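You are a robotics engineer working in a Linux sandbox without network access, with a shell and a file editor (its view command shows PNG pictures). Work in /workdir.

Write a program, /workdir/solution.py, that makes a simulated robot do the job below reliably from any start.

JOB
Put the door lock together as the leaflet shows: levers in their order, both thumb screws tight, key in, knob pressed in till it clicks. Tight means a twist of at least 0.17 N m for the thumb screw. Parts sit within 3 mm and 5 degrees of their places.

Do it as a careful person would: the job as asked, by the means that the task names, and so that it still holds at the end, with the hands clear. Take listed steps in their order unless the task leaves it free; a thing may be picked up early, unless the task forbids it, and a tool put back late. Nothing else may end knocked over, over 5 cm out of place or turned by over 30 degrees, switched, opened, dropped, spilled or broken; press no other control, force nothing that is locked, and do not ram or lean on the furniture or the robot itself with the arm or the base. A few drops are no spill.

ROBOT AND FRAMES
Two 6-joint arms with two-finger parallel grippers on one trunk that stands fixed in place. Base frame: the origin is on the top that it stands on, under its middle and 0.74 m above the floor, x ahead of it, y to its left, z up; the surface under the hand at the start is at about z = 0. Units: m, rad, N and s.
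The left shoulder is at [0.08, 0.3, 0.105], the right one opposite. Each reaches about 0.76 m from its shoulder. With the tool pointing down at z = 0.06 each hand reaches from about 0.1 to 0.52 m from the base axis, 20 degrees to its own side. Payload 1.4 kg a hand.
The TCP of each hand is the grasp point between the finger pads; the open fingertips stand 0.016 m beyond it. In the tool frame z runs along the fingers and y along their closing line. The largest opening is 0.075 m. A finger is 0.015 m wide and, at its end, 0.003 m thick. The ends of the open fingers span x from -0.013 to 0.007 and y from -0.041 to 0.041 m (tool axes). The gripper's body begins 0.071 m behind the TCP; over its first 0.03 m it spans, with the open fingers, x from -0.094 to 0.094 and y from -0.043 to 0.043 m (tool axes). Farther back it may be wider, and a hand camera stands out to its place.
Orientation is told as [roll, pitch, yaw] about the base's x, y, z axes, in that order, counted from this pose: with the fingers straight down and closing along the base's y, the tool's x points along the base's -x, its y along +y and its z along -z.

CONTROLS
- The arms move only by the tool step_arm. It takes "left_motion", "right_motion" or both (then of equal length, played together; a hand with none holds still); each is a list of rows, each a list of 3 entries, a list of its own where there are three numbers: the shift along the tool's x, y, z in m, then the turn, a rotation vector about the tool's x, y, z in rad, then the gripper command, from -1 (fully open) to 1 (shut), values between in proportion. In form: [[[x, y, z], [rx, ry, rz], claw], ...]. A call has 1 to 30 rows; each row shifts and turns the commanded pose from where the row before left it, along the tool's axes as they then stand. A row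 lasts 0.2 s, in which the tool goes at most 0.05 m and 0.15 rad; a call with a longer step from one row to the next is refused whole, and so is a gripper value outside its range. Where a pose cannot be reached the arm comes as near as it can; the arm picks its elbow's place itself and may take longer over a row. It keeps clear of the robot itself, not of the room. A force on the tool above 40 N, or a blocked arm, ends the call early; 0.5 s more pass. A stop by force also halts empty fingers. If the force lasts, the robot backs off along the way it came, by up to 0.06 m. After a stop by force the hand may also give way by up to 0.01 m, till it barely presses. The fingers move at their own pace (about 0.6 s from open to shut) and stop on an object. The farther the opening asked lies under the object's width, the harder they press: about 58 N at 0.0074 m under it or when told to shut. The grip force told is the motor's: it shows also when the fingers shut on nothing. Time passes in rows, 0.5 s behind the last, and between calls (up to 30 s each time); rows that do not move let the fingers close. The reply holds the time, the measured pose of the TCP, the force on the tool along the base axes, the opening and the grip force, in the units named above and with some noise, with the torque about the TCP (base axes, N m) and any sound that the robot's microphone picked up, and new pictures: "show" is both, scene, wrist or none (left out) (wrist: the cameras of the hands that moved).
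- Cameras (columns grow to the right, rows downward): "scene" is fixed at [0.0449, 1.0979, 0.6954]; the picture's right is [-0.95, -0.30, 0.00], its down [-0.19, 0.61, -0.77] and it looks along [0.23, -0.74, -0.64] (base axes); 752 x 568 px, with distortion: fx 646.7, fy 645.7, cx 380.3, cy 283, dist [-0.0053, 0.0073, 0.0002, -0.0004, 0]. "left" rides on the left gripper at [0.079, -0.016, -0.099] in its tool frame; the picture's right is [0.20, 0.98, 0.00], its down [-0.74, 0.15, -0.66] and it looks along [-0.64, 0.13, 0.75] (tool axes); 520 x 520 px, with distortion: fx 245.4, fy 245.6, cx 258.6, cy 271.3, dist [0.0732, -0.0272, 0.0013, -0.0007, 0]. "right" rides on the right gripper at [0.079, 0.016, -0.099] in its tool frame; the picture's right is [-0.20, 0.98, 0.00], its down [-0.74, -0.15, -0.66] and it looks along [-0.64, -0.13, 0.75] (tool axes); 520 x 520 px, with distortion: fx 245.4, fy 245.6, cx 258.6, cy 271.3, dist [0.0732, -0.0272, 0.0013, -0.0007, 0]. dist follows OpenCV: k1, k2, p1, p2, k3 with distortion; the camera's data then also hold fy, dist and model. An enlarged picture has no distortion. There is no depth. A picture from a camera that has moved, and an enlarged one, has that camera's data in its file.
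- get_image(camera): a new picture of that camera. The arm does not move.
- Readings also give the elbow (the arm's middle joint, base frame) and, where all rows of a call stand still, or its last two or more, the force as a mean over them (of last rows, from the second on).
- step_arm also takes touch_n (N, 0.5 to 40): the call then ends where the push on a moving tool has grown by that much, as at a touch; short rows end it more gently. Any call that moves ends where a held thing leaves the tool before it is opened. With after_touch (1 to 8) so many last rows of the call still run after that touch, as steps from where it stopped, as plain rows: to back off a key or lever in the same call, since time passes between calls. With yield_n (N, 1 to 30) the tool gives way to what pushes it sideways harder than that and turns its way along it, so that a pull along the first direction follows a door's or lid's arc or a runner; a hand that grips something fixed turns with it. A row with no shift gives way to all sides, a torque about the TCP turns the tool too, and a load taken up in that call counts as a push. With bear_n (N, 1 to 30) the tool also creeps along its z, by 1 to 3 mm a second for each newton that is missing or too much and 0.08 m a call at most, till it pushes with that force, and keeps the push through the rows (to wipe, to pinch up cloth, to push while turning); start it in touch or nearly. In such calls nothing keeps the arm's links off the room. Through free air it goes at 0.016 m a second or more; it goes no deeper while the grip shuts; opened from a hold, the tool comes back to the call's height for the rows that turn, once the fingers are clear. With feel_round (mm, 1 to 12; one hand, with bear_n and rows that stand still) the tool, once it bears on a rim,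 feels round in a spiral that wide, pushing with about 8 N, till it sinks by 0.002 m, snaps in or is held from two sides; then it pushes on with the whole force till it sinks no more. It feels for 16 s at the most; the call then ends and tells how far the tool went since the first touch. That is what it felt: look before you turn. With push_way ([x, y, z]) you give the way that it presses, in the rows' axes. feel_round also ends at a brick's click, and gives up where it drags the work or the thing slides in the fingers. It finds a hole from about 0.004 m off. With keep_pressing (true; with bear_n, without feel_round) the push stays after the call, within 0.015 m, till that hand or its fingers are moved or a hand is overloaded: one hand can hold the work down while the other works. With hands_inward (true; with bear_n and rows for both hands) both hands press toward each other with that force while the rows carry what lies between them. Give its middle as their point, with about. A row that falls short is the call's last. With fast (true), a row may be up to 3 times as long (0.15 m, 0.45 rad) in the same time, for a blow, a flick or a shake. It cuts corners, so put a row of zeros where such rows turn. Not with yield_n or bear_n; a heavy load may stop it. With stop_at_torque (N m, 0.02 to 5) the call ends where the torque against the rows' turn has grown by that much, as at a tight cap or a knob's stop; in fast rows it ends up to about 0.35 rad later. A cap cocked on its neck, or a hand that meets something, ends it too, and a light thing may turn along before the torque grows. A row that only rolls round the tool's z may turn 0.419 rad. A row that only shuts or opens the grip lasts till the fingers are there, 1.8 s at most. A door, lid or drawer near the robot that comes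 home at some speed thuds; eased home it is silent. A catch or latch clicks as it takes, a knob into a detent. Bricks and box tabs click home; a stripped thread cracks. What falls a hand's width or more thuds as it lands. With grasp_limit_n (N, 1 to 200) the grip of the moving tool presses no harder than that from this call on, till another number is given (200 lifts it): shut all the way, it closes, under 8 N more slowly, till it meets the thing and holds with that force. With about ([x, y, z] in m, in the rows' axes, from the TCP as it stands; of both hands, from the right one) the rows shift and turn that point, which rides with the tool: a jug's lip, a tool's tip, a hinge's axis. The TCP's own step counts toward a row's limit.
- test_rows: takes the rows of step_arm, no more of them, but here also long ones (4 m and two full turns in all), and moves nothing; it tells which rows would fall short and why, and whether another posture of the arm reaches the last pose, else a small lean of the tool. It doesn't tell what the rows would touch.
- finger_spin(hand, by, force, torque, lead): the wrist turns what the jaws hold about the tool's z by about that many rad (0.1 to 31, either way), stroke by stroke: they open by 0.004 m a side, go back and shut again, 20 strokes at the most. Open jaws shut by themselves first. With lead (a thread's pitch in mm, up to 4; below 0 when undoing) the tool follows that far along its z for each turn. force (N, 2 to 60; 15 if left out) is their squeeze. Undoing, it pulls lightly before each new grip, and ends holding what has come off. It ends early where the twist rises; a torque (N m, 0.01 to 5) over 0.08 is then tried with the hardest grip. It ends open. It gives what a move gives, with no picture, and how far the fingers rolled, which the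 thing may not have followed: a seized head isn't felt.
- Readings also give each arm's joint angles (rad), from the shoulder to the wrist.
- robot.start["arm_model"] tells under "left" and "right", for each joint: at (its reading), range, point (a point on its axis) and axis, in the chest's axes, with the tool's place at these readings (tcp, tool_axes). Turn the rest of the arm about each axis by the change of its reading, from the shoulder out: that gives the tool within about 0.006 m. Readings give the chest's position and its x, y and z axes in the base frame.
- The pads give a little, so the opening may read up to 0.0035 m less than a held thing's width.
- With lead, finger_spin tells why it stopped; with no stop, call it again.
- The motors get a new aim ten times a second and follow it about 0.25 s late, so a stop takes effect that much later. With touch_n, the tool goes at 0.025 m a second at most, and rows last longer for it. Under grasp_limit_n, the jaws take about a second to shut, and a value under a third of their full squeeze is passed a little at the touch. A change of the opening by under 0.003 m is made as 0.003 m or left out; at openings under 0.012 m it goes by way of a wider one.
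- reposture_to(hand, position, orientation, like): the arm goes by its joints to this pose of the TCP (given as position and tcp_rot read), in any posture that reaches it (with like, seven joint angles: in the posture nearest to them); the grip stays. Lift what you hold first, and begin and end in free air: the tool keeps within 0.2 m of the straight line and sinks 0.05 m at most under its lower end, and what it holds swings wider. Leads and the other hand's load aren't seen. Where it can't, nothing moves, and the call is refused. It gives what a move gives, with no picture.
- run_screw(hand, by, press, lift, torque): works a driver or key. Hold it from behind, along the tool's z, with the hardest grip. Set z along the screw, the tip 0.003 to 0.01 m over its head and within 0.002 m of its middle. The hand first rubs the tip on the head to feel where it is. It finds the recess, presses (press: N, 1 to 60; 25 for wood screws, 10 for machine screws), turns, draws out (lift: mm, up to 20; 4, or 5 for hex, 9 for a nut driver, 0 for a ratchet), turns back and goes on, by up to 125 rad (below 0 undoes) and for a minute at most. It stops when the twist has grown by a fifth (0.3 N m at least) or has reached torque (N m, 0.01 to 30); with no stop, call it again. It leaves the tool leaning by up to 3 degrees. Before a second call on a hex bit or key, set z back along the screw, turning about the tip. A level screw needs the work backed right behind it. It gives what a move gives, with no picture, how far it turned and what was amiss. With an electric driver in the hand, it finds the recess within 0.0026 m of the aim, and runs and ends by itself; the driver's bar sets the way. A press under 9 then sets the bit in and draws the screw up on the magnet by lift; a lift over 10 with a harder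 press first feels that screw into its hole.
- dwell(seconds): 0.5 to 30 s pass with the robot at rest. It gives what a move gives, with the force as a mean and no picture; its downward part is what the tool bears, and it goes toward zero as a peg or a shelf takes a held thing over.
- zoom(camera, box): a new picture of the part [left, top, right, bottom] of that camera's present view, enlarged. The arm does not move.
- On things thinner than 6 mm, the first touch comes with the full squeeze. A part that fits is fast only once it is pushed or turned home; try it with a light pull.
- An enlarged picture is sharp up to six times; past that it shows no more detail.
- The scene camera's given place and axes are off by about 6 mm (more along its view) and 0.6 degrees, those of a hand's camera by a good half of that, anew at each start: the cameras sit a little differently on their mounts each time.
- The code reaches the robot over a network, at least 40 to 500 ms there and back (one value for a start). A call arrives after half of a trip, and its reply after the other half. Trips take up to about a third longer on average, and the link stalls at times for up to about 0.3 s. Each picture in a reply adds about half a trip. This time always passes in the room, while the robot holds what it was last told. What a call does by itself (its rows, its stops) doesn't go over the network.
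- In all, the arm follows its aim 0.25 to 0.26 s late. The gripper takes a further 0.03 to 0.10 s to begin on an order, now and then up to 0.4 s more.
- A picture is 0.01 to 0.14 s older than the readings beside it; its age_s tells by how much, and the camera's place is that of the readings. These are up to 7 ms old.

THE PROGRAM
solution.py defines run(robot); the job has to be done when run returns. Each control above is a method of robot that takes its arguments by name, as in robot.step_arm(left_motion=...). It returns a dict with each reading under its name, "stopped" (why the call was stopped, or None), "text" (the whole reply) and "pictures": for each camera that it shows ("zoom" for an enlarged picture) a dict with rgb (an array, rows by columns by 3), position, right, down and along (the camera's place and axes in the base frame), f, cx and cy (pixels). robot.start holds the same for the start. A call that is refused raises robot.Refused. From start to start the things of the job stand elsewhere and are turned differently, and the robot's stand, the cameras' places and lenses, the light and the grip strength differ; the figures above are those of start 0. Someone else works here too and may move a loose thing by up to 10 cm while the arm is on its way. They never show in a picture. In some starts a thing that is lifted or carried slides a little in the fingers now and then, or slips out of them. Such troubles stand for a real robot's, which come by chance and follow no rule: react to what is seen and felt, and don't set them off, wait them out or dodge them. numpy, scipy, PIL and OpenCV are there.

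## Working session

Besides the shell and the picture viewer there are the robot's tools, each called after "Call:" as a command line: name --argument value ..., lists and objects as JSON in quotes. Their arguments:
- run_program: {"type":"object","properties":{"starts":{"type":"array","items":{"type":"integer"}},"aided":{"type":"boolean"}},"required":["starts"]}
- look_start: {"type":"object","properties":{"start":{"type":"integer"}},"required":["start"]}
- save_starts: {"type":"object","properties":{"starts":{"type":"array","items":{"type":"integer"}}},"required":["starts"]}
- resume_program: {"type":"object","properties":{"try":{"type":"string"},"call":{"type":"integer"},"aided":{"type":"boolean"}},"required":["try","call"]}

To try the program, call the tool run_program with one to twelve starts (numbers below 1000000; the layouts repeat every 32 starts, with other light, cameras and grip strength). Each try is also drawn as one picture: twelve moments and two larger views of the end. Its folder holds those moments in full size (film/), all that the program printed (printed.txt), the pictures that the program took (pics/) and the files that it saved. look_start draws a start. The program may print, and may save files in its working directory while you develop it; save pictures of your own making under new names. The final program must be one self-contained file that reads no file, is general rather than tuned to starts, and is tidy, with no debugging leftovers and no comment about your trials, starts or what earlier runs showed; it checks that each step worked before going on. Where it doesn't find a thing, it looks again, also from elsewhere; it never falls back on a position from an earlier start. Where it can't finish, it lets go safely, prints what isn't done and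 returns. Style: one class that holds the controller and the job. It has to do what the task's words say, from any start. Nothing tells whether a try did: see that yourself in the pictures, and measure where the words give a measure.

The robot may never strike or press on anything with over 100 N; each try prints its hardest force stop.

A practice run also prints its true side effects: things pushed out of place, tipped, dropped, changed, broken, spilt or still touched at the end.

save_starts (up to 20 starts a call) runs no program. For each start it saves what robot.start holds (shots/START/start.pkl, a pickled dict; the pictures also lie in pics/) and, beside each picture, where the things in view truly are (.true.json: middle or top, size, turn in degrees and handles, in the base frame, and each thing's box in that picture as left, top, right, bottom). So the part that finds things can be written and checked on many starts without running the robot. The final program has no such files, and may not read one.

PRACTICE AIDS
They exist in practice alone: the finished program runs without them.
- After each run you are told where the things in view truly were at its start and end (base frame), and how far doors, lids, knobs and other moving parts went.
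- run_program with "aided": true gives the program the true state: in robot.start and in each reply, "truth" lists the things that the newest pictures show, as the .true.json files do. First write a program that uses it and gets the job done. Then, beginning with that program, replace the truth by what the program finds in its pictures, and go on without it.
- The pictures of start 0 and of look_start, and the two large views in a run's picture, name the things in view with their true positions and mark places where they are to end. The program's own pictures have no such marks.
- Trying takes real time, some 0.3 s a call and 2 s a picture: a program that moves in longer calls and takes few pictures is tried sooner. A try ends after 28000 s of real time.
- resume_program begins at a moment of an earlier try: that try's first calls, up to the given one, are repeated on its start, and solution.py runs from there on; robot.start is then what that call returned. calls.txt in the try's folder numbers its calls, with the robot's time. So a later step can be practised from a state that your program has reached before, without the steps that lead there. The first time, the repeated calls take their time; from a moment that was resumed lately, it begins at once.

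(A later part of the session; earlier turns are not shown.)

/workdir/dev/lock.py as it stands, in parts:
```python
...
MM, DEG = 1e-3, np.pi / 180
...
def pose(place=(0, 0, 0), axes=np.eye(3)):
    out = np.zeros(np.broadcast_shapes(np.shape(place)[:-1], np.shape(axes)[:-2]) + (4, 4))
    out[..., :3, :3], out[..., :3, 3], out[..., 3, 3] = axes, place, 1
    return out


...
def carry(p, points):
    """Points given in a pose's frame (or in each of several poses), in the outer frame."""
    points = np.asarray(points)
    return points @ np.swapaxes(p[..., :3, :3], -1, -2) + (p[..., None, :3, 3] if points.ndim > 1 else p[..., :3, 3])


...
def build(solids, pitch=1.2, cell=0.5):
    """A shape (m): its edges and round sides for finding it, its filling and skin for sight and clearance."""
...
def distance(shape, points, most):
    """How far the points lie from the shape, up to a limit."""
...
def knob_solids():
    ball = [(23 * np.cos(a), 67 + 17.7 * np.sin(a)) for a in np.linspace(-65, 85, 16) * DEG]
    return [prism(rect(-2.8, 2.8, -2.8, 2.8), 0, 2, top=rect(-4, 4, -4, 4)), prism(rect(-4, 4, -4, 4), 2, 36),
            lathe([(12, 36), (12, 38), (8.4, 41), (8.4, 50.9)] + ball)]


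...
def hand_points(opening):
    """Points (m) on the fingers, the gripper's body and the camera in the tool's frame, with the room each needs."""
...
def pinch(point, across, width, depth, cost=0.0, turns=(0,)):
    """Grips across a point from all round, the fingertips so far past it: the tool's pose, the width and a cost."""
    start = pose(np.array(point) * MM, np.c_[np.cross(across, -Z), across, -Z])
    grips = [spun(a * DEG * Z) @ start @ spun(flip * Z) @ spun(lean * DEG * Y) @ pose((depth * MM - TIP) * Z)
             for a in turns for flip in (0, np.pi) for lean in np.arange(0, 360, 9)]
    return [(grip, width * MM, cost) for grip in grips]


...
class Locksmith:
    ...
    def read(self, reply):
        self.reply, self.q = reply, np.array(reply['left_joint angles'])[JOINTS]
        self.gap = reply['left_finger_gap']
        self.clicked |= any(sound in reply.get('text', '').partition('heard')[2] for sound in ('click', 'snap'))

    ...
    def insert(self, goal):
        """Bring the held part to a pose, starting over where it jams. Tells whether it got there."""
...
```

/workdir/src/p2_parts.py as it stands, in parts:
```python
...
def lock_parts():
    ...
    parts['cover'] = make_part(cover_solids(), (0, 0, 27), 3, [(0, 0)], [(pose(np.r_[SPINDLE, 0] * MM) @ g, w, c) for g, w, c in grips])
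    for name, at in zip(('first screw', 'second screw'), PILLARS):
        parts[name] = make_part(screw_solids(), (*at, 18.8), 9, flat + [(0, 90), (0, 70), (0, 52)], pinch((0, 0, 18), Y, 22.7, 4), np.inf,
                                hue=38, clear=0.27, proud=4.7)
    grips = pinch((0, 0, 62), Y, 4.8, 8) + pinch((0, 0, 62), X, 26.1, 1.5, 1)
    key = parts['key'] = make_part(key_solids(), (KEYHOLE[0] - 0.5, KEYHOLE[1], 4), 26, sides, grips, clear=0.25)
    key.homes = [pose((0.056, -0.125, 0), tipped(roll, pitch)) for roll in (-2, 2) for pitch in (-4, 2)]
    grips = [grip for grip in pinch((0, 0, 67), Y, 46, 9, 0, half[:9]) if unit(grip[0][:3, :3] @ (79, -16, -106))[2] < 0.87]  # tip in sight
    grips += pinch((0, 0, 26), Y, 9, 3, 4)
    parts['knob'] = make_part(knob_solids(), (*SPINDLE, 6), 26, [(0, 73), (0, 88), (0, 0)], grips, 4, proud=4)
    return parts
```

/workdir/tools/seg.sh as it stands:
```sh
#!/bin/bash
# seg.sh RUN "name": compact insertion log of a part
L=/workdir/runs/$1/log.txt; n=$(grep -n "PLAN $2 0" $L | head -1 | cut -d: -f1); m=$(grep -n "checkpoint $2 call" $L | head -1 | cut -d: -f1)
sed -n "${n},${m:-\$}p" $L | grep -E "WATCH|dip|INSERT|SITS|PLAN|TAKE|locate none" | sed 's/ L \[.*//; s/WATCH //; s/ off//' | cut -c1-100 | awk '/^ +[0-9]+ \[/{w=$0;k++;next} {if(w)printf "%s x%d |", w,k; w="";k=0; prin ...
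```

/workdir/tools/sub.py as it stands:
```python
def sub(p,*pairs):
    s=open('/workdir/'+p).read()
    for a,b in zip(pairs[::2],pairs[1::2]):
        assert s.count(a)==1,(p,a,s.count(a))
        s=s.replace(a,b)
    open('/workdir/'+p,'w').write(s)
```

View /workdir/view/m.jpg

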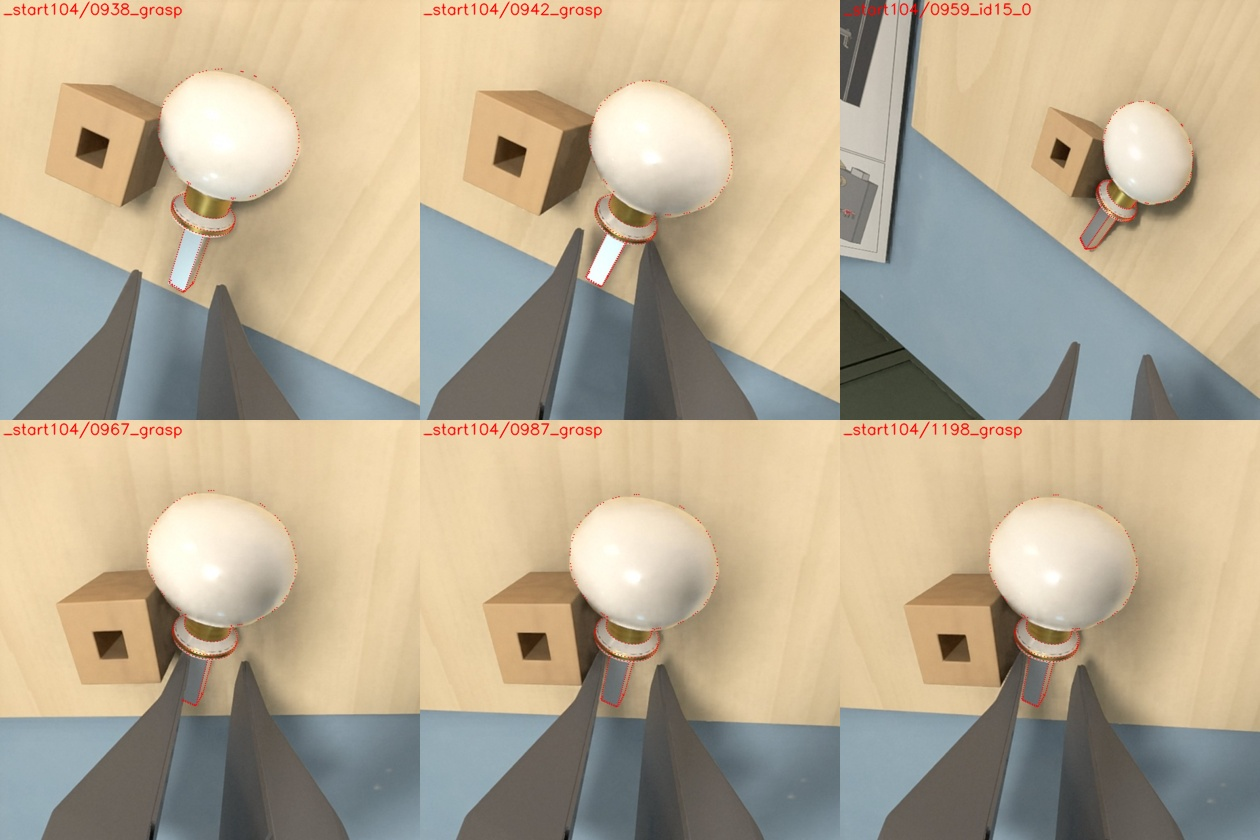

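```bash
cd /workdir; cat src/p4_ctrl.py
```

```text
# ---------------------------------------------------------------- the robot at work

JOINTS = [0, 1, 3, 4, 5, 6]
MID = np.array([0, 0.4, 1.5, 1.2, 1.57, 0])
SHOULDER, WRIST = np.array([(0, 1, 0, 0, 0, 0), (0, 0, 0, 1, 1, 1)])
DRAG = np.array([5, 14, 14, 10, 12, 12]) * 1e-3  # how far a moving joint trails its command
SHAKE = np.array([7, 18, 18, -13, 15, 14]) * 1e-3  # a change of command that just frees a resting joint
STIFFNESS = np.array([80, 80, 80, 10, 10, 10])  # N m a radian
STRETCHED = 0.35  # below this angle of the elbow the arm is all but straight, and follows steps of the tool poorly
ASLANT = 25 * DEG  # a round part held at more than this lean needs a second view
WIDE = 0.075
TIGHT = 0.21  # the twist (N m) from which a screw counts as tight, with room for the reading's noise
FIELD = np.array([(0.07, -0.1), (0.65, 0.82)])  # the part of the table that is searched
REACH = 0.59  # how far from its shoulder the left arm can pick a thing up
BALLS = np.array([(0, 45, 5, 19), (0, -45, 5, 19), (-74, 42, -85, 56), (-74, -42, -85, 56), (-22, 42, -75, 56), (-22, -42, -75, 56),
                  (77, -16, -99, 30), (-44, 0, -170, 40)]) * MM  # about the room that the robot keeps between its hand and itself
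# Likely size of the arm's flaws. Per joint: offset, gain, give under weight, play; then the stand's and camera's pose.
FLAWS = np.array([[40, 30, 30, 40, 30, 50], [3, 8, 8, 10, 4, 3], [1, 20, 20, 150, 150, 10], [3, 1, 1, 1, 1.5, 1.5],
                  [30, 30, 10, 15, 25, 50], [3.5, 3.5, 3.5, 5, 5, 5]]) * 1e-3


class Stuck(Exception):
    """The job cannot go on."""


class Locksmith:
    def __init__(self, robot):
        self.robot, self.chance = robot, np.random.default_rng(0)
        start = robot.start
        model = start['arm_model']['left']
        chest = pose(start['chest position'], np.array(start['chest axes']).T)
        self.rest, self.limits = np.array(model['at'])[JOINTS], np.array(model['range'])[JOINTS]
        self.limits[2, 0] = STRETCHED
        self.axes = unit(np.array(model['axis'])[JOINTS]) @ chest[:3, :3].T
        self.points = carry(chest, np.array(model['point'])[JOINTS])
        self.flange = chest @ pose(model['tcp'], squared_up(np.array(model['tool_axes']).T))
        self.screws = np.zeros((6, 4, 4))
        self.screws[:, :3, :3] = np.cross(np.eye(3), self.axes[:, None])
        self.screws[:, :3, 3] = np.cross(self.points, self.axes)
        self.stand, self.local, self.flaws, self.sightings = pose((0, 0, TABLE)), np.eye(4), np.zeros((6, 6)), []
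        self.way, self.bias, self.opening, self.held, self.blind = np.zeros(6), np.zeros(6), WIDE, None, 0
        self.clicked = self.astray = False
        self.read(start)
        self.command = self.home = self.q
        self.mount = inv(self.chain(self.q)[0]) @ pose_of(start['pictures']['left'])
        self.mount_seen, self.scene, self.foot = (np.zeros(6), np.zeros((6, 6))), None, None
        self.fingers = [finger_shape(side) for side in (1, -1)]
        self.body = block(-95, 10, -45, 45, -101, -68)
        self.case = build(case_solids(), pitch=1.8)
        self.parts, self.things, self.merits, self.fixed, self.seated = lock_parts(), {}, {}, [], []
        self.bounds, self.floor = [], 0.09  # the hand keeps high up till it is known what lies on the table

    # ------------------------------------------------------------ the arm's model

    def chain(self, q):
        """The tool's pose and the joints' axes and points, as the arm itself reckons them."""
        link, axes, points = np.eye(4), [], []
        for i, screw in enumerate(self.screws):
            angle = (q[..., i] - self.rest[i])[..., None, None]
            link = link @ (np.eye(4) + np.sin(angle) * screw + (1 - np.cos(angle)) * (screw @ screw))
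            axes.append(link[..., :3, :3] @ self.axes[i])
            points.append(carry(link, self.points[i]))
        return link @ self.flange, np.stack(axes, -2), np.stack(points, -2)

    def arm(self, q, way=0, flaws=None):
        """The same as they truly lie in the lock's frame, by the flaws known so far."""
        offset, gain, give, play, stand, _ = np.moveaxis(self.flaws if flaws is None else flaws, -2, 0)
        tool, axes, points = self.chain(q)
        lever = np.sum(np.cross(points - carry(tool, (-0.04, 0, -0.09))[..., None, :], Z) * axes, -1)
        tool, axes, points = self.chain(q + offset + gain * (q - MID) + give * lever + play * way)
        stand = self.local @ self.stand @ pose(stand[..., :3], turn(stand[..., 3:]))
        return stand @ tool, axes @ np.swapaxes(stand[..., :3, :3], -1, -2), carry(stand, points)

    def tool(self):
        return self.arm(self.q, self.way)[0]

    def lens(self, flaws=None):
        """The camera's true pose on the hand."""
        mount = (self.flaws if flaws is None else flaws)[..., 5, :]
        return nudged(self.mount, mount, self.mount[:3, 3])

    @staticmethod
    def jacobian(axes, points, at):
        return np.swapaxes(np.concatenate([np.cross(axes, at[..., None, :] - points), axes], -1), -1, -2)

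    def solve(self, goals, seed=None, model=None, firm=1.0, margin=0.03):
        """Joint angles for tool poses and whether they reach them; with `firm` < 1 the tool's lean may give way."""
        model = model or self.arm
        if seed is None:
            _, axes, points = model(MID)
            out = carry(goals, (-0.044, 0, -0.165)) - points[0]
            heading = np.arctan2(np.sum(out * axes[1], -1), out @ np.cross(axes[1], Z))
            side = (turn(heading[..., None] * Z) @ axes[1])[..., None, :] @ goals[..., :3, :3]
            seed = MID + heading[..., None] * np.eye(6)[0] * np.sign(axes[0, 2])
            seed[..., 5] = np.arctan2(side[..., 0, 0], side[..., 0, 1]) * -np.sign(axes[5, 2])
        low, high = self.limits[:, 0] + margin, self.limits[:, 1] - margin
        q, weight = np.clip(seed + np.zeros(goals.shape[:-2] + (6,)), low, high), np.repeat([1, 0.2 * firm], 3)
        for _ in range(16):
            tool, axes, points = model(q)
            miss = np.concatenate([(goals - tool)[..., :3, 3], turn_of(goals @ inv(tool))], -1) * weight
            if np.abs(miss).max() < 1e-6:
                break
            rates = self.jacobian(axes, points, tool[..., :3, 3]) * weight[:, None]
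            for _ in range(2):
                back = np.swapaxes(rates, -1, -2)
                step = np.linalg.solve(back @ rates + 1e-5 * np.eye(6), back @ miss[..., None])[..., 0]
                rates = rates * ~((q <= low) & (step < 0) | (q >= high) & (step > 0))[..., None, :]
            q = np.clip(q + step / np.maximum(np.abs(step).max(-1, keepdims=True) / 0.4, 1), low, high)
        return q, norm(miss) < 0.3 * MM

    def calibrate(self):
        """Fit the arm's flaws to all sightings of the lock and of the fingers."""
        q, way, seen, pivot, weight = (np.array(v) for v in zip(*self.sightings[:12], *self.sightings[12:][-60:]))
        for _ in range(3):
            trials = self.flaws + np.vstack([np.zeros(36), 1e-5 * np.eye(36)]).reshape(37, 1, 6, 6)
            miss = twist_to(self.arm(q, way, trials)[0] @ self.lens(trials), seen, pivot)
            miss = (weight @ miss[..., None])[..., 0]
            miss = (miss / np.sqrt(1 + np.sum(miss[0] ** 2, -1, keepdims=True) / 30)).reshape(37, -1)
            rates, prior = (miss[0] - miss[1:]) / 1e-5, np.diag(FLAWS.ravel() ** -2.0)
            pull = -prior @ self.flaws.ravel()
            prior[30:, 30:] += self.mount_seen[1]
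            pull[30:] += self.mount_seen[1] @ (self.mount_seen[0] - self.flaws[5])
            self.flaws = self.flaws + np.linalg.solve(rates @ rates.T + prior, rates @ miss[0] + pull).reshape(6, 6)

    # ------------------------------------------------------------ moving

    def read(self, reply):
        self.reply, self.q = reply, np.array(reply['left_joint angles'])[JOINTS]
        self.gap = reply['left_finger_gap']
        self.clicked |= any(sound in reply.get('text', '').partition('heard')[2] for sound in ('click', 'snap'))

    def rows(self, line):
        """The steps of the tool between joint angles."""
        tools = self.chain(np.array(line))[0]
        steps = inv(tools[:-1]) @ tools[1:]
        return [[step[:3, 3].tolist(), spin.tolist(), 1 - 2 * self.opening / WIDE] for step, spin in zip(steps, turn_of(steps))]

    def play(self, commands, **limits):
        """Send joint commands, one a row. Tells whether all were carried out."""
        line = [self.command]
        for command in np.clip(commands, self.limits[:, 0] + 0.002, self.limits[:, 1] - 0.002):
            line += list(np.linspace(line[-1], command, int(self.stride(line[-1], command) / 0.045) + 2)[1:])
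        for first in range(0, len(line) - 1, 30):
            self.read(self.robot.step_arm(left_motion=self.rows(line[first:first + 31]), **limits))
            self.command = line[first:first + 31][-1]
            if self.reply['stopped'] or 'out of reach' in self.reply['text']:
                self.command, self.astray = self.q + self.bias, True
                return False
        return True

    def stride(self, a, b):
        """The length of a step between joint angles: the tool's shift, or its turn at 0.32 m a radian."""
        step = inv(self.chain(a)[0]) @ self.chain(b)[0]
        return np.maximum(norm(step[..., :3, 3]), 0.32 * norm(turn_of(step)))

    def resync(self):
        """After the robot has changed its own command, give it a known one. This needs free air."""
        command = np.clip(self.q + self.bias, self.limits[:, 0] + 0.01, self.limits[:, 1] - 0.01)
        tool = self.chain(command)[0]
        try:
            self.read(self.robot.reposture_to(hand='left', position=tool[:3, 3].tolist(), like=np.insert(command, 2, 0).tolist(),
                                              orientation=Rotation.from_matrix(tool[:3, :3] * (-1, 1, -1)).as_euler('xyz').tolist()))
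            self.command, self.astray = command, False
        except self.robot.Refused:
            pass

    def glide(self, path, pace, free=True, **limits):
        """Follow joint angles at so many m a row, leading each joint by its drag. In free air, learn its sag."""
        path = np.vstack([self.q, path])
        rows = np.r_[0, np.cumsum(self.stride(path[:-1], path[1:]) / pace + 1e-9)]
        times = np.linspace(0, rows[-1], int(np.ceil(rows[-1])) + 1)
        line = np.stack([np.interp(times, rows, column) for column in path.T], 1)
        lead = np.tanh(np.diff(line, axis=0) / 0.002)
        lead = np.vstack([lead[:1], (lead[1:] + lead[:-1]) / 2, lead[-1:]])
        done = self.play(line + self.bias + DRAG * lead, **limits)
        self.way = np.where(np.abs(lead[-1]) > 0.5, np.sign(lead[-1]), self.way)
        if done and free:
            self.learn(path[-1], 0.35 * (np.abs(lead[-1]) > 0.9))
        return done

    def learn(self, aim, gain):
        """Take up a share of each joint's miss, and most of what friction cannot account for."""
        miss = aim - self.q
        self.bias = self.bias + gain * miss + np.sign(miss) * np.maximum(np.abs(miss) - np.where(gain, 0.007, 1.5 * DRAG), 0) * (1 - gain)

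    def shake(self, aim, joints=1, free=True, size=2.3, press=0.0):
        """Bring joints to rest at their aims by a dying quiver, which takes the friction out. Else the shoulder only presses."""
        sizes = np.linspace(size, 1, 8) * (-1) ** np.arange(8)
        still = np.where(SHOULDER, self.q + self.bias + press, self.command)
        self.play(np.where(joints, aim + self.bias, still) + np.outer(np.r_[sizes, 0], SHAKE * joints))
        self.way = self.way * (1 - joints)
        if free:
            self.learn(np.where(joints, aim, self.q), (0.4 + 0.3 * WRIST) * joints)

    def dip(self, angle, free=False):
        """Turn the shoulder alone, which raises or lowers the hand along a true arc. Tells whether nothing held it back."""
        start, way = self.q, np.sign(angle - self.q[1])
        lead = self.bias[1] + way * DRAG[1]
        end = self.q[1] + lead
        while (angle - self.q[1]) * way > 0.003:
            ahead = (end - lead - self.q[1]) * way
            if ahead > 0.02 or self.reply['stopped']:
                return False
            end += way * np.clip((angle - self.q[1]) * way, 0.006, 0.1 if free else max(0.026 - ahead, 0.006))
            command = np.where(SHOULDER, end, self.command)
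            self.play(np.linspace(self.command, command, int(norm(command - self.command) / 0.012) + 2)[1:])
            top, now, meant = self.chain(np.array([start, self.q, np.where(SHOULDER, self.q, start)]))[0][:, 2, 3]
            if top - now < 0.6 * (top - meant) - MM and not free:
                return False  # a leaning wrist gives way instead
        return True

    def line_to(self, goal, count=6):
        """Joint angles along the straight way of the tool to a pose."""
        here = self.tool()
        way = twist_to(here, goal, here[:3, 3])
        return self.solve(nudged(here, np.outer(np.arange(1, count + 1) / count, way), here[:3, 3]), self.q, margin=0.01)[0]

    def set_fingers(self, opening, **limits):
        self.opening = float(np.clip(opening, 0, WIDE))
        self.play([self.command] * 3, **limits)

    # ------------------------------------------------------------ keeping clear

    def known(self, *skip):
        """All things (shape, pose) that are known to lie on the table."""
        return self.fixed + [thing for name, thing in self.things.items() if name not in skip]

    def room(self, points, skip=(), most=0.03, floor=TABLE):
        """How far points lie from the table and the known things, up to a limit."""
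        flat = points.reshape(-1, 3)
        out, low, high = np.minimum(flat[:, 2] - floor, most), flat.min(0), flat.max(0)
        for shape, place in self.known(*skip) + self.bounds:
            middle = carry(place, shape.middle)
            if norm(np.maximum(np.maximum(low - middle, middle - high), 0)) < shape.size / 2 + most:
                out = np.minimum(out, distance(shape, carry(inv(place), flat), most))
        return out.reshape(points.shape[:-1])

    def clearance(self, q, opening, skip=(), most=0.012, load=None):
        """The least room round the hand, the wrist and a load (points in the tool's frame) at joint angles."""
        tool, axes, points = self.arm(q)
        hand = hand_points(round(opening, 3))
        wrist = np.stack([points[..., 3, :], points[..., 4, :] + 0.03 * axes[..., 4, :], points[..., 5, :]], -2)
        fine, out = hand[:, 3] < 6 * MM, self.room(wrist, skip, 0.045 + most, self.floor).min(-1) - 0.045
        for some in (hand[fine], hand[~fine]):
            out = np.minimum(out, (self.room(carry(tool, some[:, :3]), skip, most + some[:, 3].max(), self.floor) - some[:, 3]).min(-1))
        if load is not None:
            out = np.minimum(out, self.room(carry(tool, load), skip, most).min(-1))
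        return np.minimum(out, most)

    def elbow_room(self, q):
        """About how far the hand keeps from the shoulder, the upper arm and the robot's pole."""
        tool, _, points = self.chain(q)
        balls, foot, out = carry(tool, BALLS[:, :3]), self.points[0] * (1, 1, 0), np.inf
        for a, b, radius in ((foot, foot + 0.08 * Z, 0.06), (points[..., 1:2, :], points[..., 2:3, :], 0.03), (0 * X, 0.4 * Z - 0.2 * X, 0.05)):
            share = np.clip(np.sum((balls - a) * (b - a), -1) / norm(b - a) ** 2, 0, 1)[..., None]
            out = np.minimum(out, (norm(balls - a - share * (b - a)) - BALLS[:, 3]).min(-1) - radius)
        return out

    def allowed(self, path):
        """Whether the robot would follow these joint angles; it is asked only where the hand comes near its body."""
        if self.elbow_room(path).min() > 0.025:
            return True
        line = np.vstack([self.command, path[::-1][::1 + len(path) // 30][::-1] + self.bias])
        return 'fall short' not in self.robot.test_rows(left_motion=self.rows(line))['text']

    def ways_to(self, goal):
        """Paths to joint angles, from the straight one to ever higher and wider ones."""
        ends = np.array([self.q, goal])
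        tools, _, points = self.arm(ends)
        out = (tools[:, :3, 3] - points[:, 0]) * (1, 1, 0)
        easier = unit(out) * (np.clip(norm(out), 0.27, np.maximum(norm(out) - 0.06, 0.3)) - norm(out))[:, None]
        for height in (-1, 0.05, 0.07, 0.09, 0.115, 0.14, 0.17, 0.21):
            for drawn in (0 * easier, easier)[:1 + (height > 0.06)]:
                rise = np.maximum(height - tools[:, 2, 3], 0)[:, None] * Z
                via = self.solve(pose([0.5 * rise + drawn * (norm(out) < 0.27)[:, None] / 4, rise + drawn]) @ tools, ends, firm=0.2)[0]
                marks = np.array([ends[0], via[0, 0], via[1, 0], via[1, 1], via[0, 1], ends[1]])
                counts = (self.stride(marks[:-1], marks[1:]) / 0.012).astype(int) + 2
                yield np.vstack([marks[:1]] + [np.linspace(a, b, n)[1:] for a, b, n in zip(marks, marks[1:], counts)])

    def travel(self, goal):
        """Go to joint angles by the lowest way that keeps clear of everything, also of things that may have been moved."""
        if np.abs(self.bias).max() > (0.15 if self.held else 0.03):  # more than sag: the reckoning of the command has drifted
            self.bias, self.astray = np.zeros(6) + (self.held.sag if self.held else 0), True
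        if self.astray:
            self.resync()
        self.local, best = np.eye(4), None
        load = carry(self.held.grip, thinned(self.held.shape.skin, 5 * MM)) if self.held else None
        for path in self.ways_to(goal):
            room = self.clearance(path, max(self.gap, self.opening), most=0.025, load=load)
            gone = np.r_[0, np.cumsum(self.stride(path[:-1], path[1:]))]
            left, lowest = gone[-1] - gone, carry(self.arm(path)[0], TIP * Z[None] if load is None else load)[..., 2].min(1)
            spare = min((room - np.minimum(np.minimum(room[0] + 0.15 * gone, room[-1] + 0.15 * left) - MM, 0.014)).min(),
                        (lowest - np.minimum(np.minimum(lowest[0] + 0.3 * gone, lowest[-1] + 0.3 * left) - 0.01, 0.04)).min())
            if (best is None or spare > best[0]) and spare > -0.03 and self.allowed(path[1:]):
                best = spare, path, np.minimum(0.004 + 1.3 * room, 0.012 + 0.6 * np.minimum(gone, left))
                if spare >= 0:
                    break
        return best is not None and self.glide(best[1][1:], np.clip(best[2][1:], 0.005, 0.028 if self.held else 0.038))
```

```bash
cd /workdir; cat > tools/t_desc.py <<'E'
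import re,glob,sys
for f in sorted(glob.glob('/workdir/runs/03[5-9]*/log.txt')+glob.glob('/workdir/runs/04*/log.txt')):
    L=open(f).read().split('\n'); out=[]
    for i,l in enumerate(L):
        if l.startswith('PLAN'): name=l.split()[1][:5]; seen=0
        if l.startswith('  grasp'): seen+=1
        m=re.match(r'\s+\[\d+\] step \d+\s+z([-\d.]+) F\[(.*?)\].* gap([\d.]+) g(\d+)',l)
        if m:
            if 'seen' in dir() and seen==2 and int(m[4])>15:
                out.append(f'{name}:{zs[-2]-zs[-1]:.1f}'+('!' if float(m[3])<1 else '')); seen=0
            zs=(zs if 'zs' in dir() else [])[-3:]+[float(m[1])]
    print(f.split('/')[-2][4:],' '.join(out))
E
python tools/t_desc.py; grep -nE "^\s+\[(98[5-9]|99[0-4]|107[3-9]|108[0-1]|119[6-9]|120[0-5])\]" runs/039_start104/log.txt | cut -c1-100
```

```text
start81 latch:4.3 follo:7.8 sprin:3.7 dead:6.5 brass:3.3 coppe:3.2 blue:4.7 cover:9.3 first:0.8 first:3.3 secon:6.6 key:5.7 knob:5.8 knob:3.6
start94 latch:4.1 follo:5.5 sprin:3.7 dead:6.4 dead:2.3 brass:6.2 coppe:3.6 blue:2.8 cover:6.1 cover:5.3 cover:3.4 cover:4.5 first:6.7 first:5.2 secon:6.7 key:5.2 knob:5.3 knob:3.9
start65 latch:5.9 follo:3.6 sprin:5.5 dead:8.7 dead:2.4 brass:6.5 coppe:6.1 blue:2.7 cover:6.3 first:6.7 secon:3.7 key:6.5 knob:2.2
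start69 latch:7.7 follo:6.2 sprin:6.3 dead:5.5 brass:3.2 coppe:5.4 blue:4.5 cover:7.0 first:4.6 secon:5.4 key:5.6 knob:3.2 knob:4.6
start96 latch:5.2 follo:5.8 sprin:4.1 dead:12.0 brass:1.1 coppe:4.5 blue:4.9 cover:2.5 first:4.6 secon:4.7 key:7.1 knob:4.0
start98 latch:13.1 follo:8.3 sprin:3.2 dead:3.3 dead:6.0 brass:5.1 coppe:5.4 blue:3.9 cover:5.5 first:5.1 secon:5.3 key:5.5 knob:3.2 knob:4.5
start106 latch:5.1 follo:1.5 sprin:1.6 dead:5.9 brass:5.0 coppe:5.1 blue:5.9 cover:4.2 first:4.1 secon:7.8 secon:3.8 key:4.6 knob:3.8 knob:4.4
start109 latch:4.8 follo:6.1 follo:2.8 follo:2.7 sprin:3.8 dead:8.1 brass:3.0 coppe:3.5 blue:2.4 cover:4.0 first:5.5 secon:7.1 key:3.9 knob:2.0 knob:4.0
start102 latch:5.2 follo:7.9 sprin:7.3 dead:2.4 dead:3.8 brass:2.0 coppe:3.6 blue:3.6 cover:9.2 first:1.3 secon:4.5 key:7.0 knob:8.4 knob:3.0
start104 latch:3.0 follo:6.3 sprin:5.1 dead:6.1 brass:5.0 coppe:4.9 blue:4.0 cover:3.8 first:2.9 secon:7.9 key:6.4 knob:3.4! knob:0.4! knob:0.9! knob:1.1! knob:4.5 knob:4.0
start107 latch:2.4 follo:2.9 sprin:5.6 dead:5.9 dead:5.2 brass:4.8 coppe:3.5 blue:4.9 cover:6.4 first:4.0 secon:4.3 key:4.5 knob:3.4
start99 latch:5.6 follo:1.8 sprin:6.0 dead:6.2 dead:5.6 brass:6.4 coppe:4.2 blue:4.3 cover:-0.3 first:2.5 secon:10.1 key:4.7 knob:3.6
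1436:   [985] step 10  z51.5 F[0.8 1.1 1.5] T0.05 gap19.0 g0  
1437:   [986] step 11  z51.1 F[-3.3 -4.4 -1.8] T-0.03 gap19.0 g0  
1440:   [988] step 3  z50.1 F[4.1 7.5 5.8] T0.03 gap19.1 g1  
1441:   [989] step 11  z49.8 F[3.4 5.4 4.6] T-0.01 gap19.0 g0  
1443:   [990] step 11  z49.5 F[-3.2 -2.2  1.9] T0.02 gap19.0 g0  
1445:   [991] step 11  z49.2 F[0.5 1.2 4.4] T0.04 gap19.0 g0  
1447:   [992] step 5  z48.3 F[-0.9  0.6 10. ] T-0.01 gap19.0 g0  
1448:   [993] step 3  z51.1 F[-0.7  0.4 10.5] T0.00 gap0.0 g44  
1450:   [994] step 3  z41.9 F[ 1.6  6.6 11.9] T-0.01 gap19.0 g0  
1540:   [1073] step 10  z54.6 F[-0.5 -0.1  2.7] T0.06 gap19.0 g0  
1541:   [1074] step 11  z54.8 F[0.4 2.  1.4] T-0.01 gap19.0 g0  
1544:   [1076] step 4  z50.8 F[3.9 7.6 7.9] T0.07 gap18.9 g0  
1545:   [1077] step 11  z50.5 F[1.4 3.6 6. ] T0.04 gap19.0 g0  
1547:   [1078] step 11  z50.1 F[-0.4  1.6  5.8] T0.01 gap19.0 g0  
1549:   [1079] step 11  z49.8 F[1.5 4.1 8. ] T0.01 gap19.0 g0  
1551:   [1080] step 5  z48.7 F[-0.3  3.5 13. ] T0.01 gap19.0 g0  
1552:   [1081] step 3  z50.6 F[ 1.3  4.3 15.8] T-0.01 gap0.0 g45  
1682:   [1196] step 11  z50.8 F[2.3 2.6 1.9] T0.00 gap19.0 g0  
1684:   [1197] step 11  z50.9 F[ 0.9  1.2 -0.8] T-0.01 gap19.0 g0  
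1687:   [1199] step 3  z50.0 F[3.  8.5 6.6] T0.05 gap19.0 g0  
1688:   [1200] step 11  z45.0 F[-1.8 -2.6 -1.1] T-0.01 gap19.0 g0  
1690:   [1201] step 4  z40.5 F[-2.2 -2.7  0.8] T0.04 gap19.0 g0  
1691:   [1202] step 3  z40.6 F[-0.1 -0.5  2.8] T0.00 gap7.4 g59  
1692:   [1203] step 10  z78.1 F[-3.8 -4.8 -4.1] T0.00 gap7.4 g59  
1693:   [1204] step 3  z78.1 F[4.4 7.9 0.8] T0.01 gap7.4 g59  
1694:   [1205] step 3  z85.2 F[-5.7 -6.8 -4.7] T0.01 gap7.4 g59  
```

```bash
cd /workdir; cat > tools/t_self.py <<'E'
import sys; sys.path.insert(0,'/workdir/dev')
from lock import *
shape=build(knob_solids())
for z in (26,24,22,20):
  for depth in (3,5):
    out=[]
    for i,(g,w,c) in enumerate(pinch((0,0,z),Y,9,depth,4)[:40]):
        d=min(distance(shape,carry(g,hand_points(round(w+s*MM,3))[:,:3]),0.01).min() for s in (10,))/MM
        d3=distance(shape,carry(g,hand_points(round(w+3*MM,3))[:,:3]),0.01).min()/MM
        # how far the hand can move towards the ball before it touches
        k=next((k for k in range(16) if distance(shape,carry(pose(k*MM*Z)@g,hand_points(round(w+6*MM,3))[:,:3]),0.01).min()<0.3*MM),16)
        ang=np.degrees(np.arctan2(g[2,2],abs(g[0,2])))
        if d3>0.6 and abs(ang)<50: out.append(f'{ang:.0f}{"+" if g[2,0]>0 else "-"}:{k}')
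    print(z,depth,' '.join(out))
E
python tools/t_self.py; sed -n '/^def hand_points/,/^$/p' src/p1_shapes.py src/p2_parts.py
```

```text
26 3 -18+:2 -9+:4 -0+:4 9+:4 18+:4 27+:4 36+:4 45+:4 45-:4 36-:3 27-:2
26 5 -18+:1 -9+:3 -0+:4 9+:4 18+:3 27+:4 36+:3 45+:3 45-:3 36-:2
24 3 -27+:2 -18+:4 -9+:6 -0+:6 9+:6 18+:6 27+:6 36+:6 45+:6 45-:6 36-:5 27-:4 18-:2
24 5 -27+:2 -18+:3 -9+:5 -0+:6 9+:6 18+:5 27+:6 36+:5 45+:5 45-:5 36-:4 27-:3
22 3 -27+:4 -18+:6 -9+:8 -0+:8 9+:8 18+:8 27+:8 36+:8 45+:8 45-:8 36-:7 27-:6 18-:4 9-:1
22 5 -27+:4 -18+:5 -9+:7 -0+:8 9+:8 18+:7 27+:8 36+:7 45+:7 45-:7 36-:6 27-:5 18-:2
20 3 -36+:4 -27+:6 -18+:8 -9+:10 -0+:10 9+:10 18+:10 27+:10 36+:10 45+:10 45-:10 36-:9 27-:8 18-:6 9-:3
20 5 -36+:2 -27+:6 -18+:7 -9+:9 -0+:10 9+:10 18+:9 27+:10 36+:9 45+:9 45-:9 36-:8 27-:7 18-:4
def hand_points(opening):
    """Points (m) on the fingers, the gripper's body and the camera in the tool's frame, with the room each needs."""
    points = []
    for z in (16, 14, 11.5, 9, 6, 3, 0, -4, -8, -13, -19, -26, -34, -43, -54, -64):
        x0, x1, y0, y1 = (np.interp(-z, -FINGER[:, 0], column) for column in FINGER.T[1:])
        for x in np.linspace(x0, x1, 5 if z > -10 else 7):
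            points += [(x, side * (opening / MM / 2 + y), z, (16 - z) / 14) for y in (y0, y1) for side in (-1, 1)]
    points += [(x, y, z, 8) for x in np.linspace(-93, 7, 8) for y in np.linspace(-43, 43, 7) for z in (-72, -98)]
    points += [(x, -16, -99, 20) for x in (30, 55, 79)] + [(-82, 0, -110, 20), (-44, 0, -125, 38)]
    return np.array(points) * MM
```

```bash
cd /workdir; python - <<'E'
import sys; sys.path.insert(0,'tools')
from sub import sub
sub('src/p2_parts.py',"pinch((0, 0, 26), Y, 9, 3, 4)","pinch((0, 0, 22), Y, 9, 4, 4)")
E
for p in cover "first screw" key; do echo "--- 107 $p"; bash tools/seg.sh 039_start107 "$p" | cut -c1-130; done; echo "--- 104 key"; bash tools/seg.sh 039_start104 key | cut -c1-130
```

```text
--- 107 cover
PLAN cover 0 final at [192.6 121.1 33.3] tip [-19.4 25.9 5. ] w 29.6+14 lean 9/9 goal [ 0. 0. 2
TAKE -> True gap 28.9
 563 [ 0.6 0. 13.3] [ 1.5 1. -0.5] x2 | dip 21 -> 19 lag 22
 583 [-1.8 -0.4 5.2] [-2.3 1.6 -0.2] x9 | dip 22 -> 4 HELD lag 40
 586 [-1.9 -0.4 5.2] [-2.3 1.7 -0.2] x1 | dip 26 -> 4 HELD lag 36
 589 [-2.6 -2.7 6.3] [-3.3 1.6 0. ] x1 | dip -11 -> -16 lag -23
 595 [-7.1 -0.3 7.3] [-1.6 3.3 -0.2] x2 | dip -1 -> 0 lag -1
 602 [-0.1 -0. 8.5] [-1.5 1.2 0. ] x4 | dip 20 -> 22 lag 24
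 605 [ 0.5 -1.2 3.2] [-2.6 0.8 0. ] x1 | dip 19 -> 7 HELD lag 38
 609 [ 1.9 -0.7 2.4] [-2.8 0.2 0.1] x1 | dip 16 -> 2 HELD lag 40
 613 [ 1.6 -0.4 2.2] [-2.6 0.2 -0.1] x1 | dip -17 -> -24 lag -19
 626 [-0.8 1.6 7.4] [-1.2 1.2 0.1] x6 | dip 29 -> 24 HELD lag 36
 630 [ 2.1 -0.6 3. ] [-2.6 -0.3 0.2] x1 | dip 15 -> 2 HELD lag 38
 634 [ 0.9 -1. 2.3] [-2.8 0.2 0. ] x1 | dip -15 -> -20 lag -21
 649 [0.2 0.4 8.1] [-1.3 0.5 -0.1] x7 | dip 29 -> 25 HELD lag 39
 654 [ 1.2 -0.9 1.9] [-2.8 0.3 -0.1] x1 | dip 15 -> 1 HELD lag 39
 658 [ 1.3 -0.7 2.2] [-2.7 0.2 0.1] x1 |INSERT -> True
SITS cover True []
--- 107 first screw
PLAN first screw 0 final at [-225.3 14.7 30.6] tip [ 0. 0. 14.] w 22.7+14 lean 1/0 goal [-58. 
TAKE -> True gap 21.1
 689 [ 0.4 -1.2 20.6] [ 3.5 -0.2 -0.2] x2 | dip 28 -> 33 lag 18
 709 [ 0.2 1.9 14.7] [ 3. -0.5 -0.1] x9 | dip 30 -> 12 HELD lag 37
 712 [ 1.4 1.5 13. ] [ 2.1 0.1 -0.2] x1 | dip 26 -> 2 HELD lag 38
 715 [ 0.3 0.9 12.7] [ 2. 0.7 -0.3] x1 | dip -14 -> -15 lag -13
 730 [-0.6 0.3 16.8] [ 2.9 -0.4 -0.1] x8 | dip 24 -> 13 HELD lag 35
 733 [ 0.6 -0.3 13.2] [ 1.7 0.4 -0.1] x1 | dip 23 -> 7 HELD lag 38
 737 [ 0.5 0.6 13.1] [ 1.7 0.6 -0.1] x1 | dip -13 -> -16 lag -11
 748 [-1.4 1.3 16.8] [2.7 0.1 0. ] x6 | dip 22 -> 19 lag 17
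 750 [-2. 0.3 11.6] [ 1.5 0.4 -0.1] x1 | dip 20 -> 9 HELD lag 38
 754 [-2. -0.4 9.6] [1.1 0.4 0.1] x1 | dip 20 -> 10 HELD lag 35
 758 [-2.7 0.1 5.7] [ 0.4 1.1 -0.1] x1 | dip 13 -> 0 HELD lag 40
 762 [-1.4 0.1 5.8] [0.1 1.6 0.1] x1 |INSERT -> True
SITS first screw True []
--- 107 key
PLAN key 0 final at [ 51. -124.2 69.8] tip [ 0. 0. 54.] w 4.8+14 lean 4/0 goal [ -6. -41. 4. 
TAKE -> True gap 4.1
 1013 [ 0.8 1.5 32.3] [ 6. -1.7 0.1] x8 | dip 36 -> 39 lag 26
 1018 [ 0.4 0.4 25.5] [ 3.8 -0.8 0. ] x1 | dip 21 -> 18 lag 17
 1021 [ 0.9 0.3 19.3] [ 3.2 -0.7 0. ] x1 | dip 25 -> 23 lag 16
 1024 [ 1. -0.1 13.4] [ 2.2 -0.1 -0.1] x1 | dip 23 -> 26 lag 11
 1027 [ 0.7 -0.2 6.6] [ 1.2 0.2 -0.2] x1 | dip 24 -> 28 lag 25
 1032 [0.8 0.1 3. ] [0.1 1.1 0. ] x1 | dip 25 -> 12 HELD lag 34
 1036 [0.6 0.2 4. ] [-1.3 1.4 -0.2] x1 | dip 25 -> 3 HELD lag 36
 1039 [0.4 0.1 4. ] [-1.3 1.5 -0.3] x1 | dip -15 -> -12 lag -24
 1042 [0.3 0. 4. ] [-0.9 1.4 -0.2] x1 | dip -16 -> -10 HELD lag -35
 1046 [0.4 0.2 3.8] [ 0.3 1.2 -0.3] x1 | dip 23 -> 14 HELD lag 34
 1049 [0.4 0.1 4.1] [-1.1 1.4 -0.1] x1 | dip 22 -> 10 HELD lag 35
 1053 [ 0.3 -0.1 3.8] [-1.3 1.5 -0.5] x1 | dip -15 -> -16 lag -13
 1055 [ 0.4 -0. 4.3] [-1.1 1.4 -0.4] x1 | dip -13 -> -5 HELD lag -35
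 1059 [0.5 0.4 3.7] [ 0. 1.2 -0.2] x1 | dip 24 -> 14 HELD lag 36
 1062 [0.3 0. 4.2] [-1.3 1.4 -0.2] x1 | dip 25 -> 5 HELD lag 34
 1065 [ 0.2 -0.1 3.9] [-1.4 1.5 -0.3] x1 | dip -15 -> -9 HELD lag -34
 1069 [ 0.3 -0. 4.3] [-1.3 1.4 -0.2] x1 | dip -16 -> -10 HELD lag -39
 1074 [0.4 0.1 4.1] [-0.3 1.3 -0.1] x1 | dip 23 -> 11 HELD lag 37
 1077 [ 0.3 -0.1 4.2] [-1.3 1.4 -0.1] x1 | dip 24 -> 3 HELD lag 35
 1080 [ 0.2 -0.2 4.1] [-1.5 1.5 0.1] x1 | dip -16 -> -15 lag -34
 1084 [0.3 0.1 3.7] [-0.3 1.3 0. ] x1 | dip -20 -> -10 HELD lag -41
 1088 [-0.1 0.2 3.5] [ 0.4 0.6 -0.3] x1 | dip 22 -> 25 HELD lag 27
 1092 [ 0.3 -0.1 4. ] [-1.5 1.4 -0. ] x1 | dip 23 -> 12 HELD lag 31
 1096 [ 0. -0.3 3.5] [-1.6 1.6 -0.2] x1 | dip -14 -> -12 lag -17
 1106 [-0.4 -0.1 34. ] [ 6.2 -1.8 0.6] x2 | dip 15 -> 18 lag 11
 1118 [ 0.4 1.2 29.7] [ 5.3 -0.7 0.2] x6 | dip 26 -> 33 lag 13
 1121 [-0.2 0. 21.8] [ 3.8 -0.1 0. ] x1 | dip 26 -> 28 lag 18
 1125 [ 0.6 -0.3 15.4] [ 2.3 0.8 -0. ] x1 | dip 27 -> 27 lag 13
 1128 [ 0.1 -0.4 8. ] [ 1.3 1.1 -0.1] x1 | dip 27 -> 25 lag 15
 1131 [ 0.1 -0.6 2.4] [ 0.3 1.3 -0.2] x1 | dip 21 -> 20 lag 31
 1136 [0.5 0.2 0.2] [-0.8 1.4 -0. ] x1 | dip 15 -> 9 HELD lag 34
 1141 [0.4 0.1 0.5] [-1.3 1.5 0.1] x1 |INSERT -> True
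SITS key True []
--- 104 key
PLAN key 0 final at [ 51.1 -124.6 69.8] tip [ 0. 0. 54.] w 4.8+14 lean 4/0 goal [ -6. -41. 4. 
TAKE -> True gap 4.9
 822 [-2. -1.1 33.3] [ 7.2 -3. -0.2] x2 | dip 15 -> 18 lag 11
 832 [ 0.3 0.4 29.6] [ 6.5 -3. -0.2] x5 | dip 31 -> 38 lag 8
 835 [ 0.6 0. 21.9] [ 4.9 -2.4 -0.3] x1 | dip 27 -> 31 lag 9
 838 [ 1.3 -0.1 15.1] [ 3.5 -2. -0.1] x1 | dip 32 -> 30 lag 10
 841 [ 1.1 -0. 9.1] [ 2.4 -1.5 -0. ] x1 | dip 28 -> 26 lag 14
 844 [1. 0. 2.8] [ 1.5 -1.1 0.1] x1 | dip 31 -> 24 HELD lag 26
 848 [ 0.4 -0.2 3.5] [ 0. -0.5 -0.4] x1 | dip 31 -> 2 HELD lag 38
 851 [ 0.5 -0.5 3.5] [-0.1 -0.4 -0.3] x1 | dip -18 -> -20 lag -19
 863 [0.7 0.4 5.6] [ 0.6 -0.8 -0.1] x6 | dip 29 -> 25 HELD lag 36
 867 [ 0.6 -0.8 3.1] [-0.3 -0.3 -0.4] x1 | dip 28 -> 2 HELD lag 38
 870 [ 0.1 -0.5 3.1] [-0.3 -0. -0.3] x1 | dip -18 -> -19 lag -19
 873 [ 0.3 -0.6 3.6] [ 0.1 -0.3 -0.6] x1 | dip -17 -> -33 lag -10
 893 [0.4 1.2 8.3] [ 2.1 -1. -0.1] x9 | dip 39 -> 37 lag 32
 898 [-0.4 0.1 3.5] [ 0.2 -0.2 -0.4] x1 | dip 29 -> 14 HELD lag 36
 902 [-0.8 0.2 3. ] [-0.1 0.2 -0.4] x1 | dip 29 -> 3 HELD lag 37
 905 [-1. 0.1 2.9] [-0.2 0.4 -0.4] x1 | dip -20 -> -21 lag -20
 908 [-1. 0.2 4.1] [ 0.3 0.1 -0.5] x1 | dip -14 -> -26 lag -19
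 922 [ 0.1 -0.1 6.5] [ 1.5 -0.7 -0. ] x6 | dip 31 -> 29 lag 11
 924 [ 0.8 -0.4 0.9] [-0.1 -0.4 -0.1] x1 | dip 18 -> 18 HELD lag 25
 928 [ 0.7 -0.1 -0.6] [-0.4 -0.1 -0.1] x1 |INSERT -> True
SITS key True []
```

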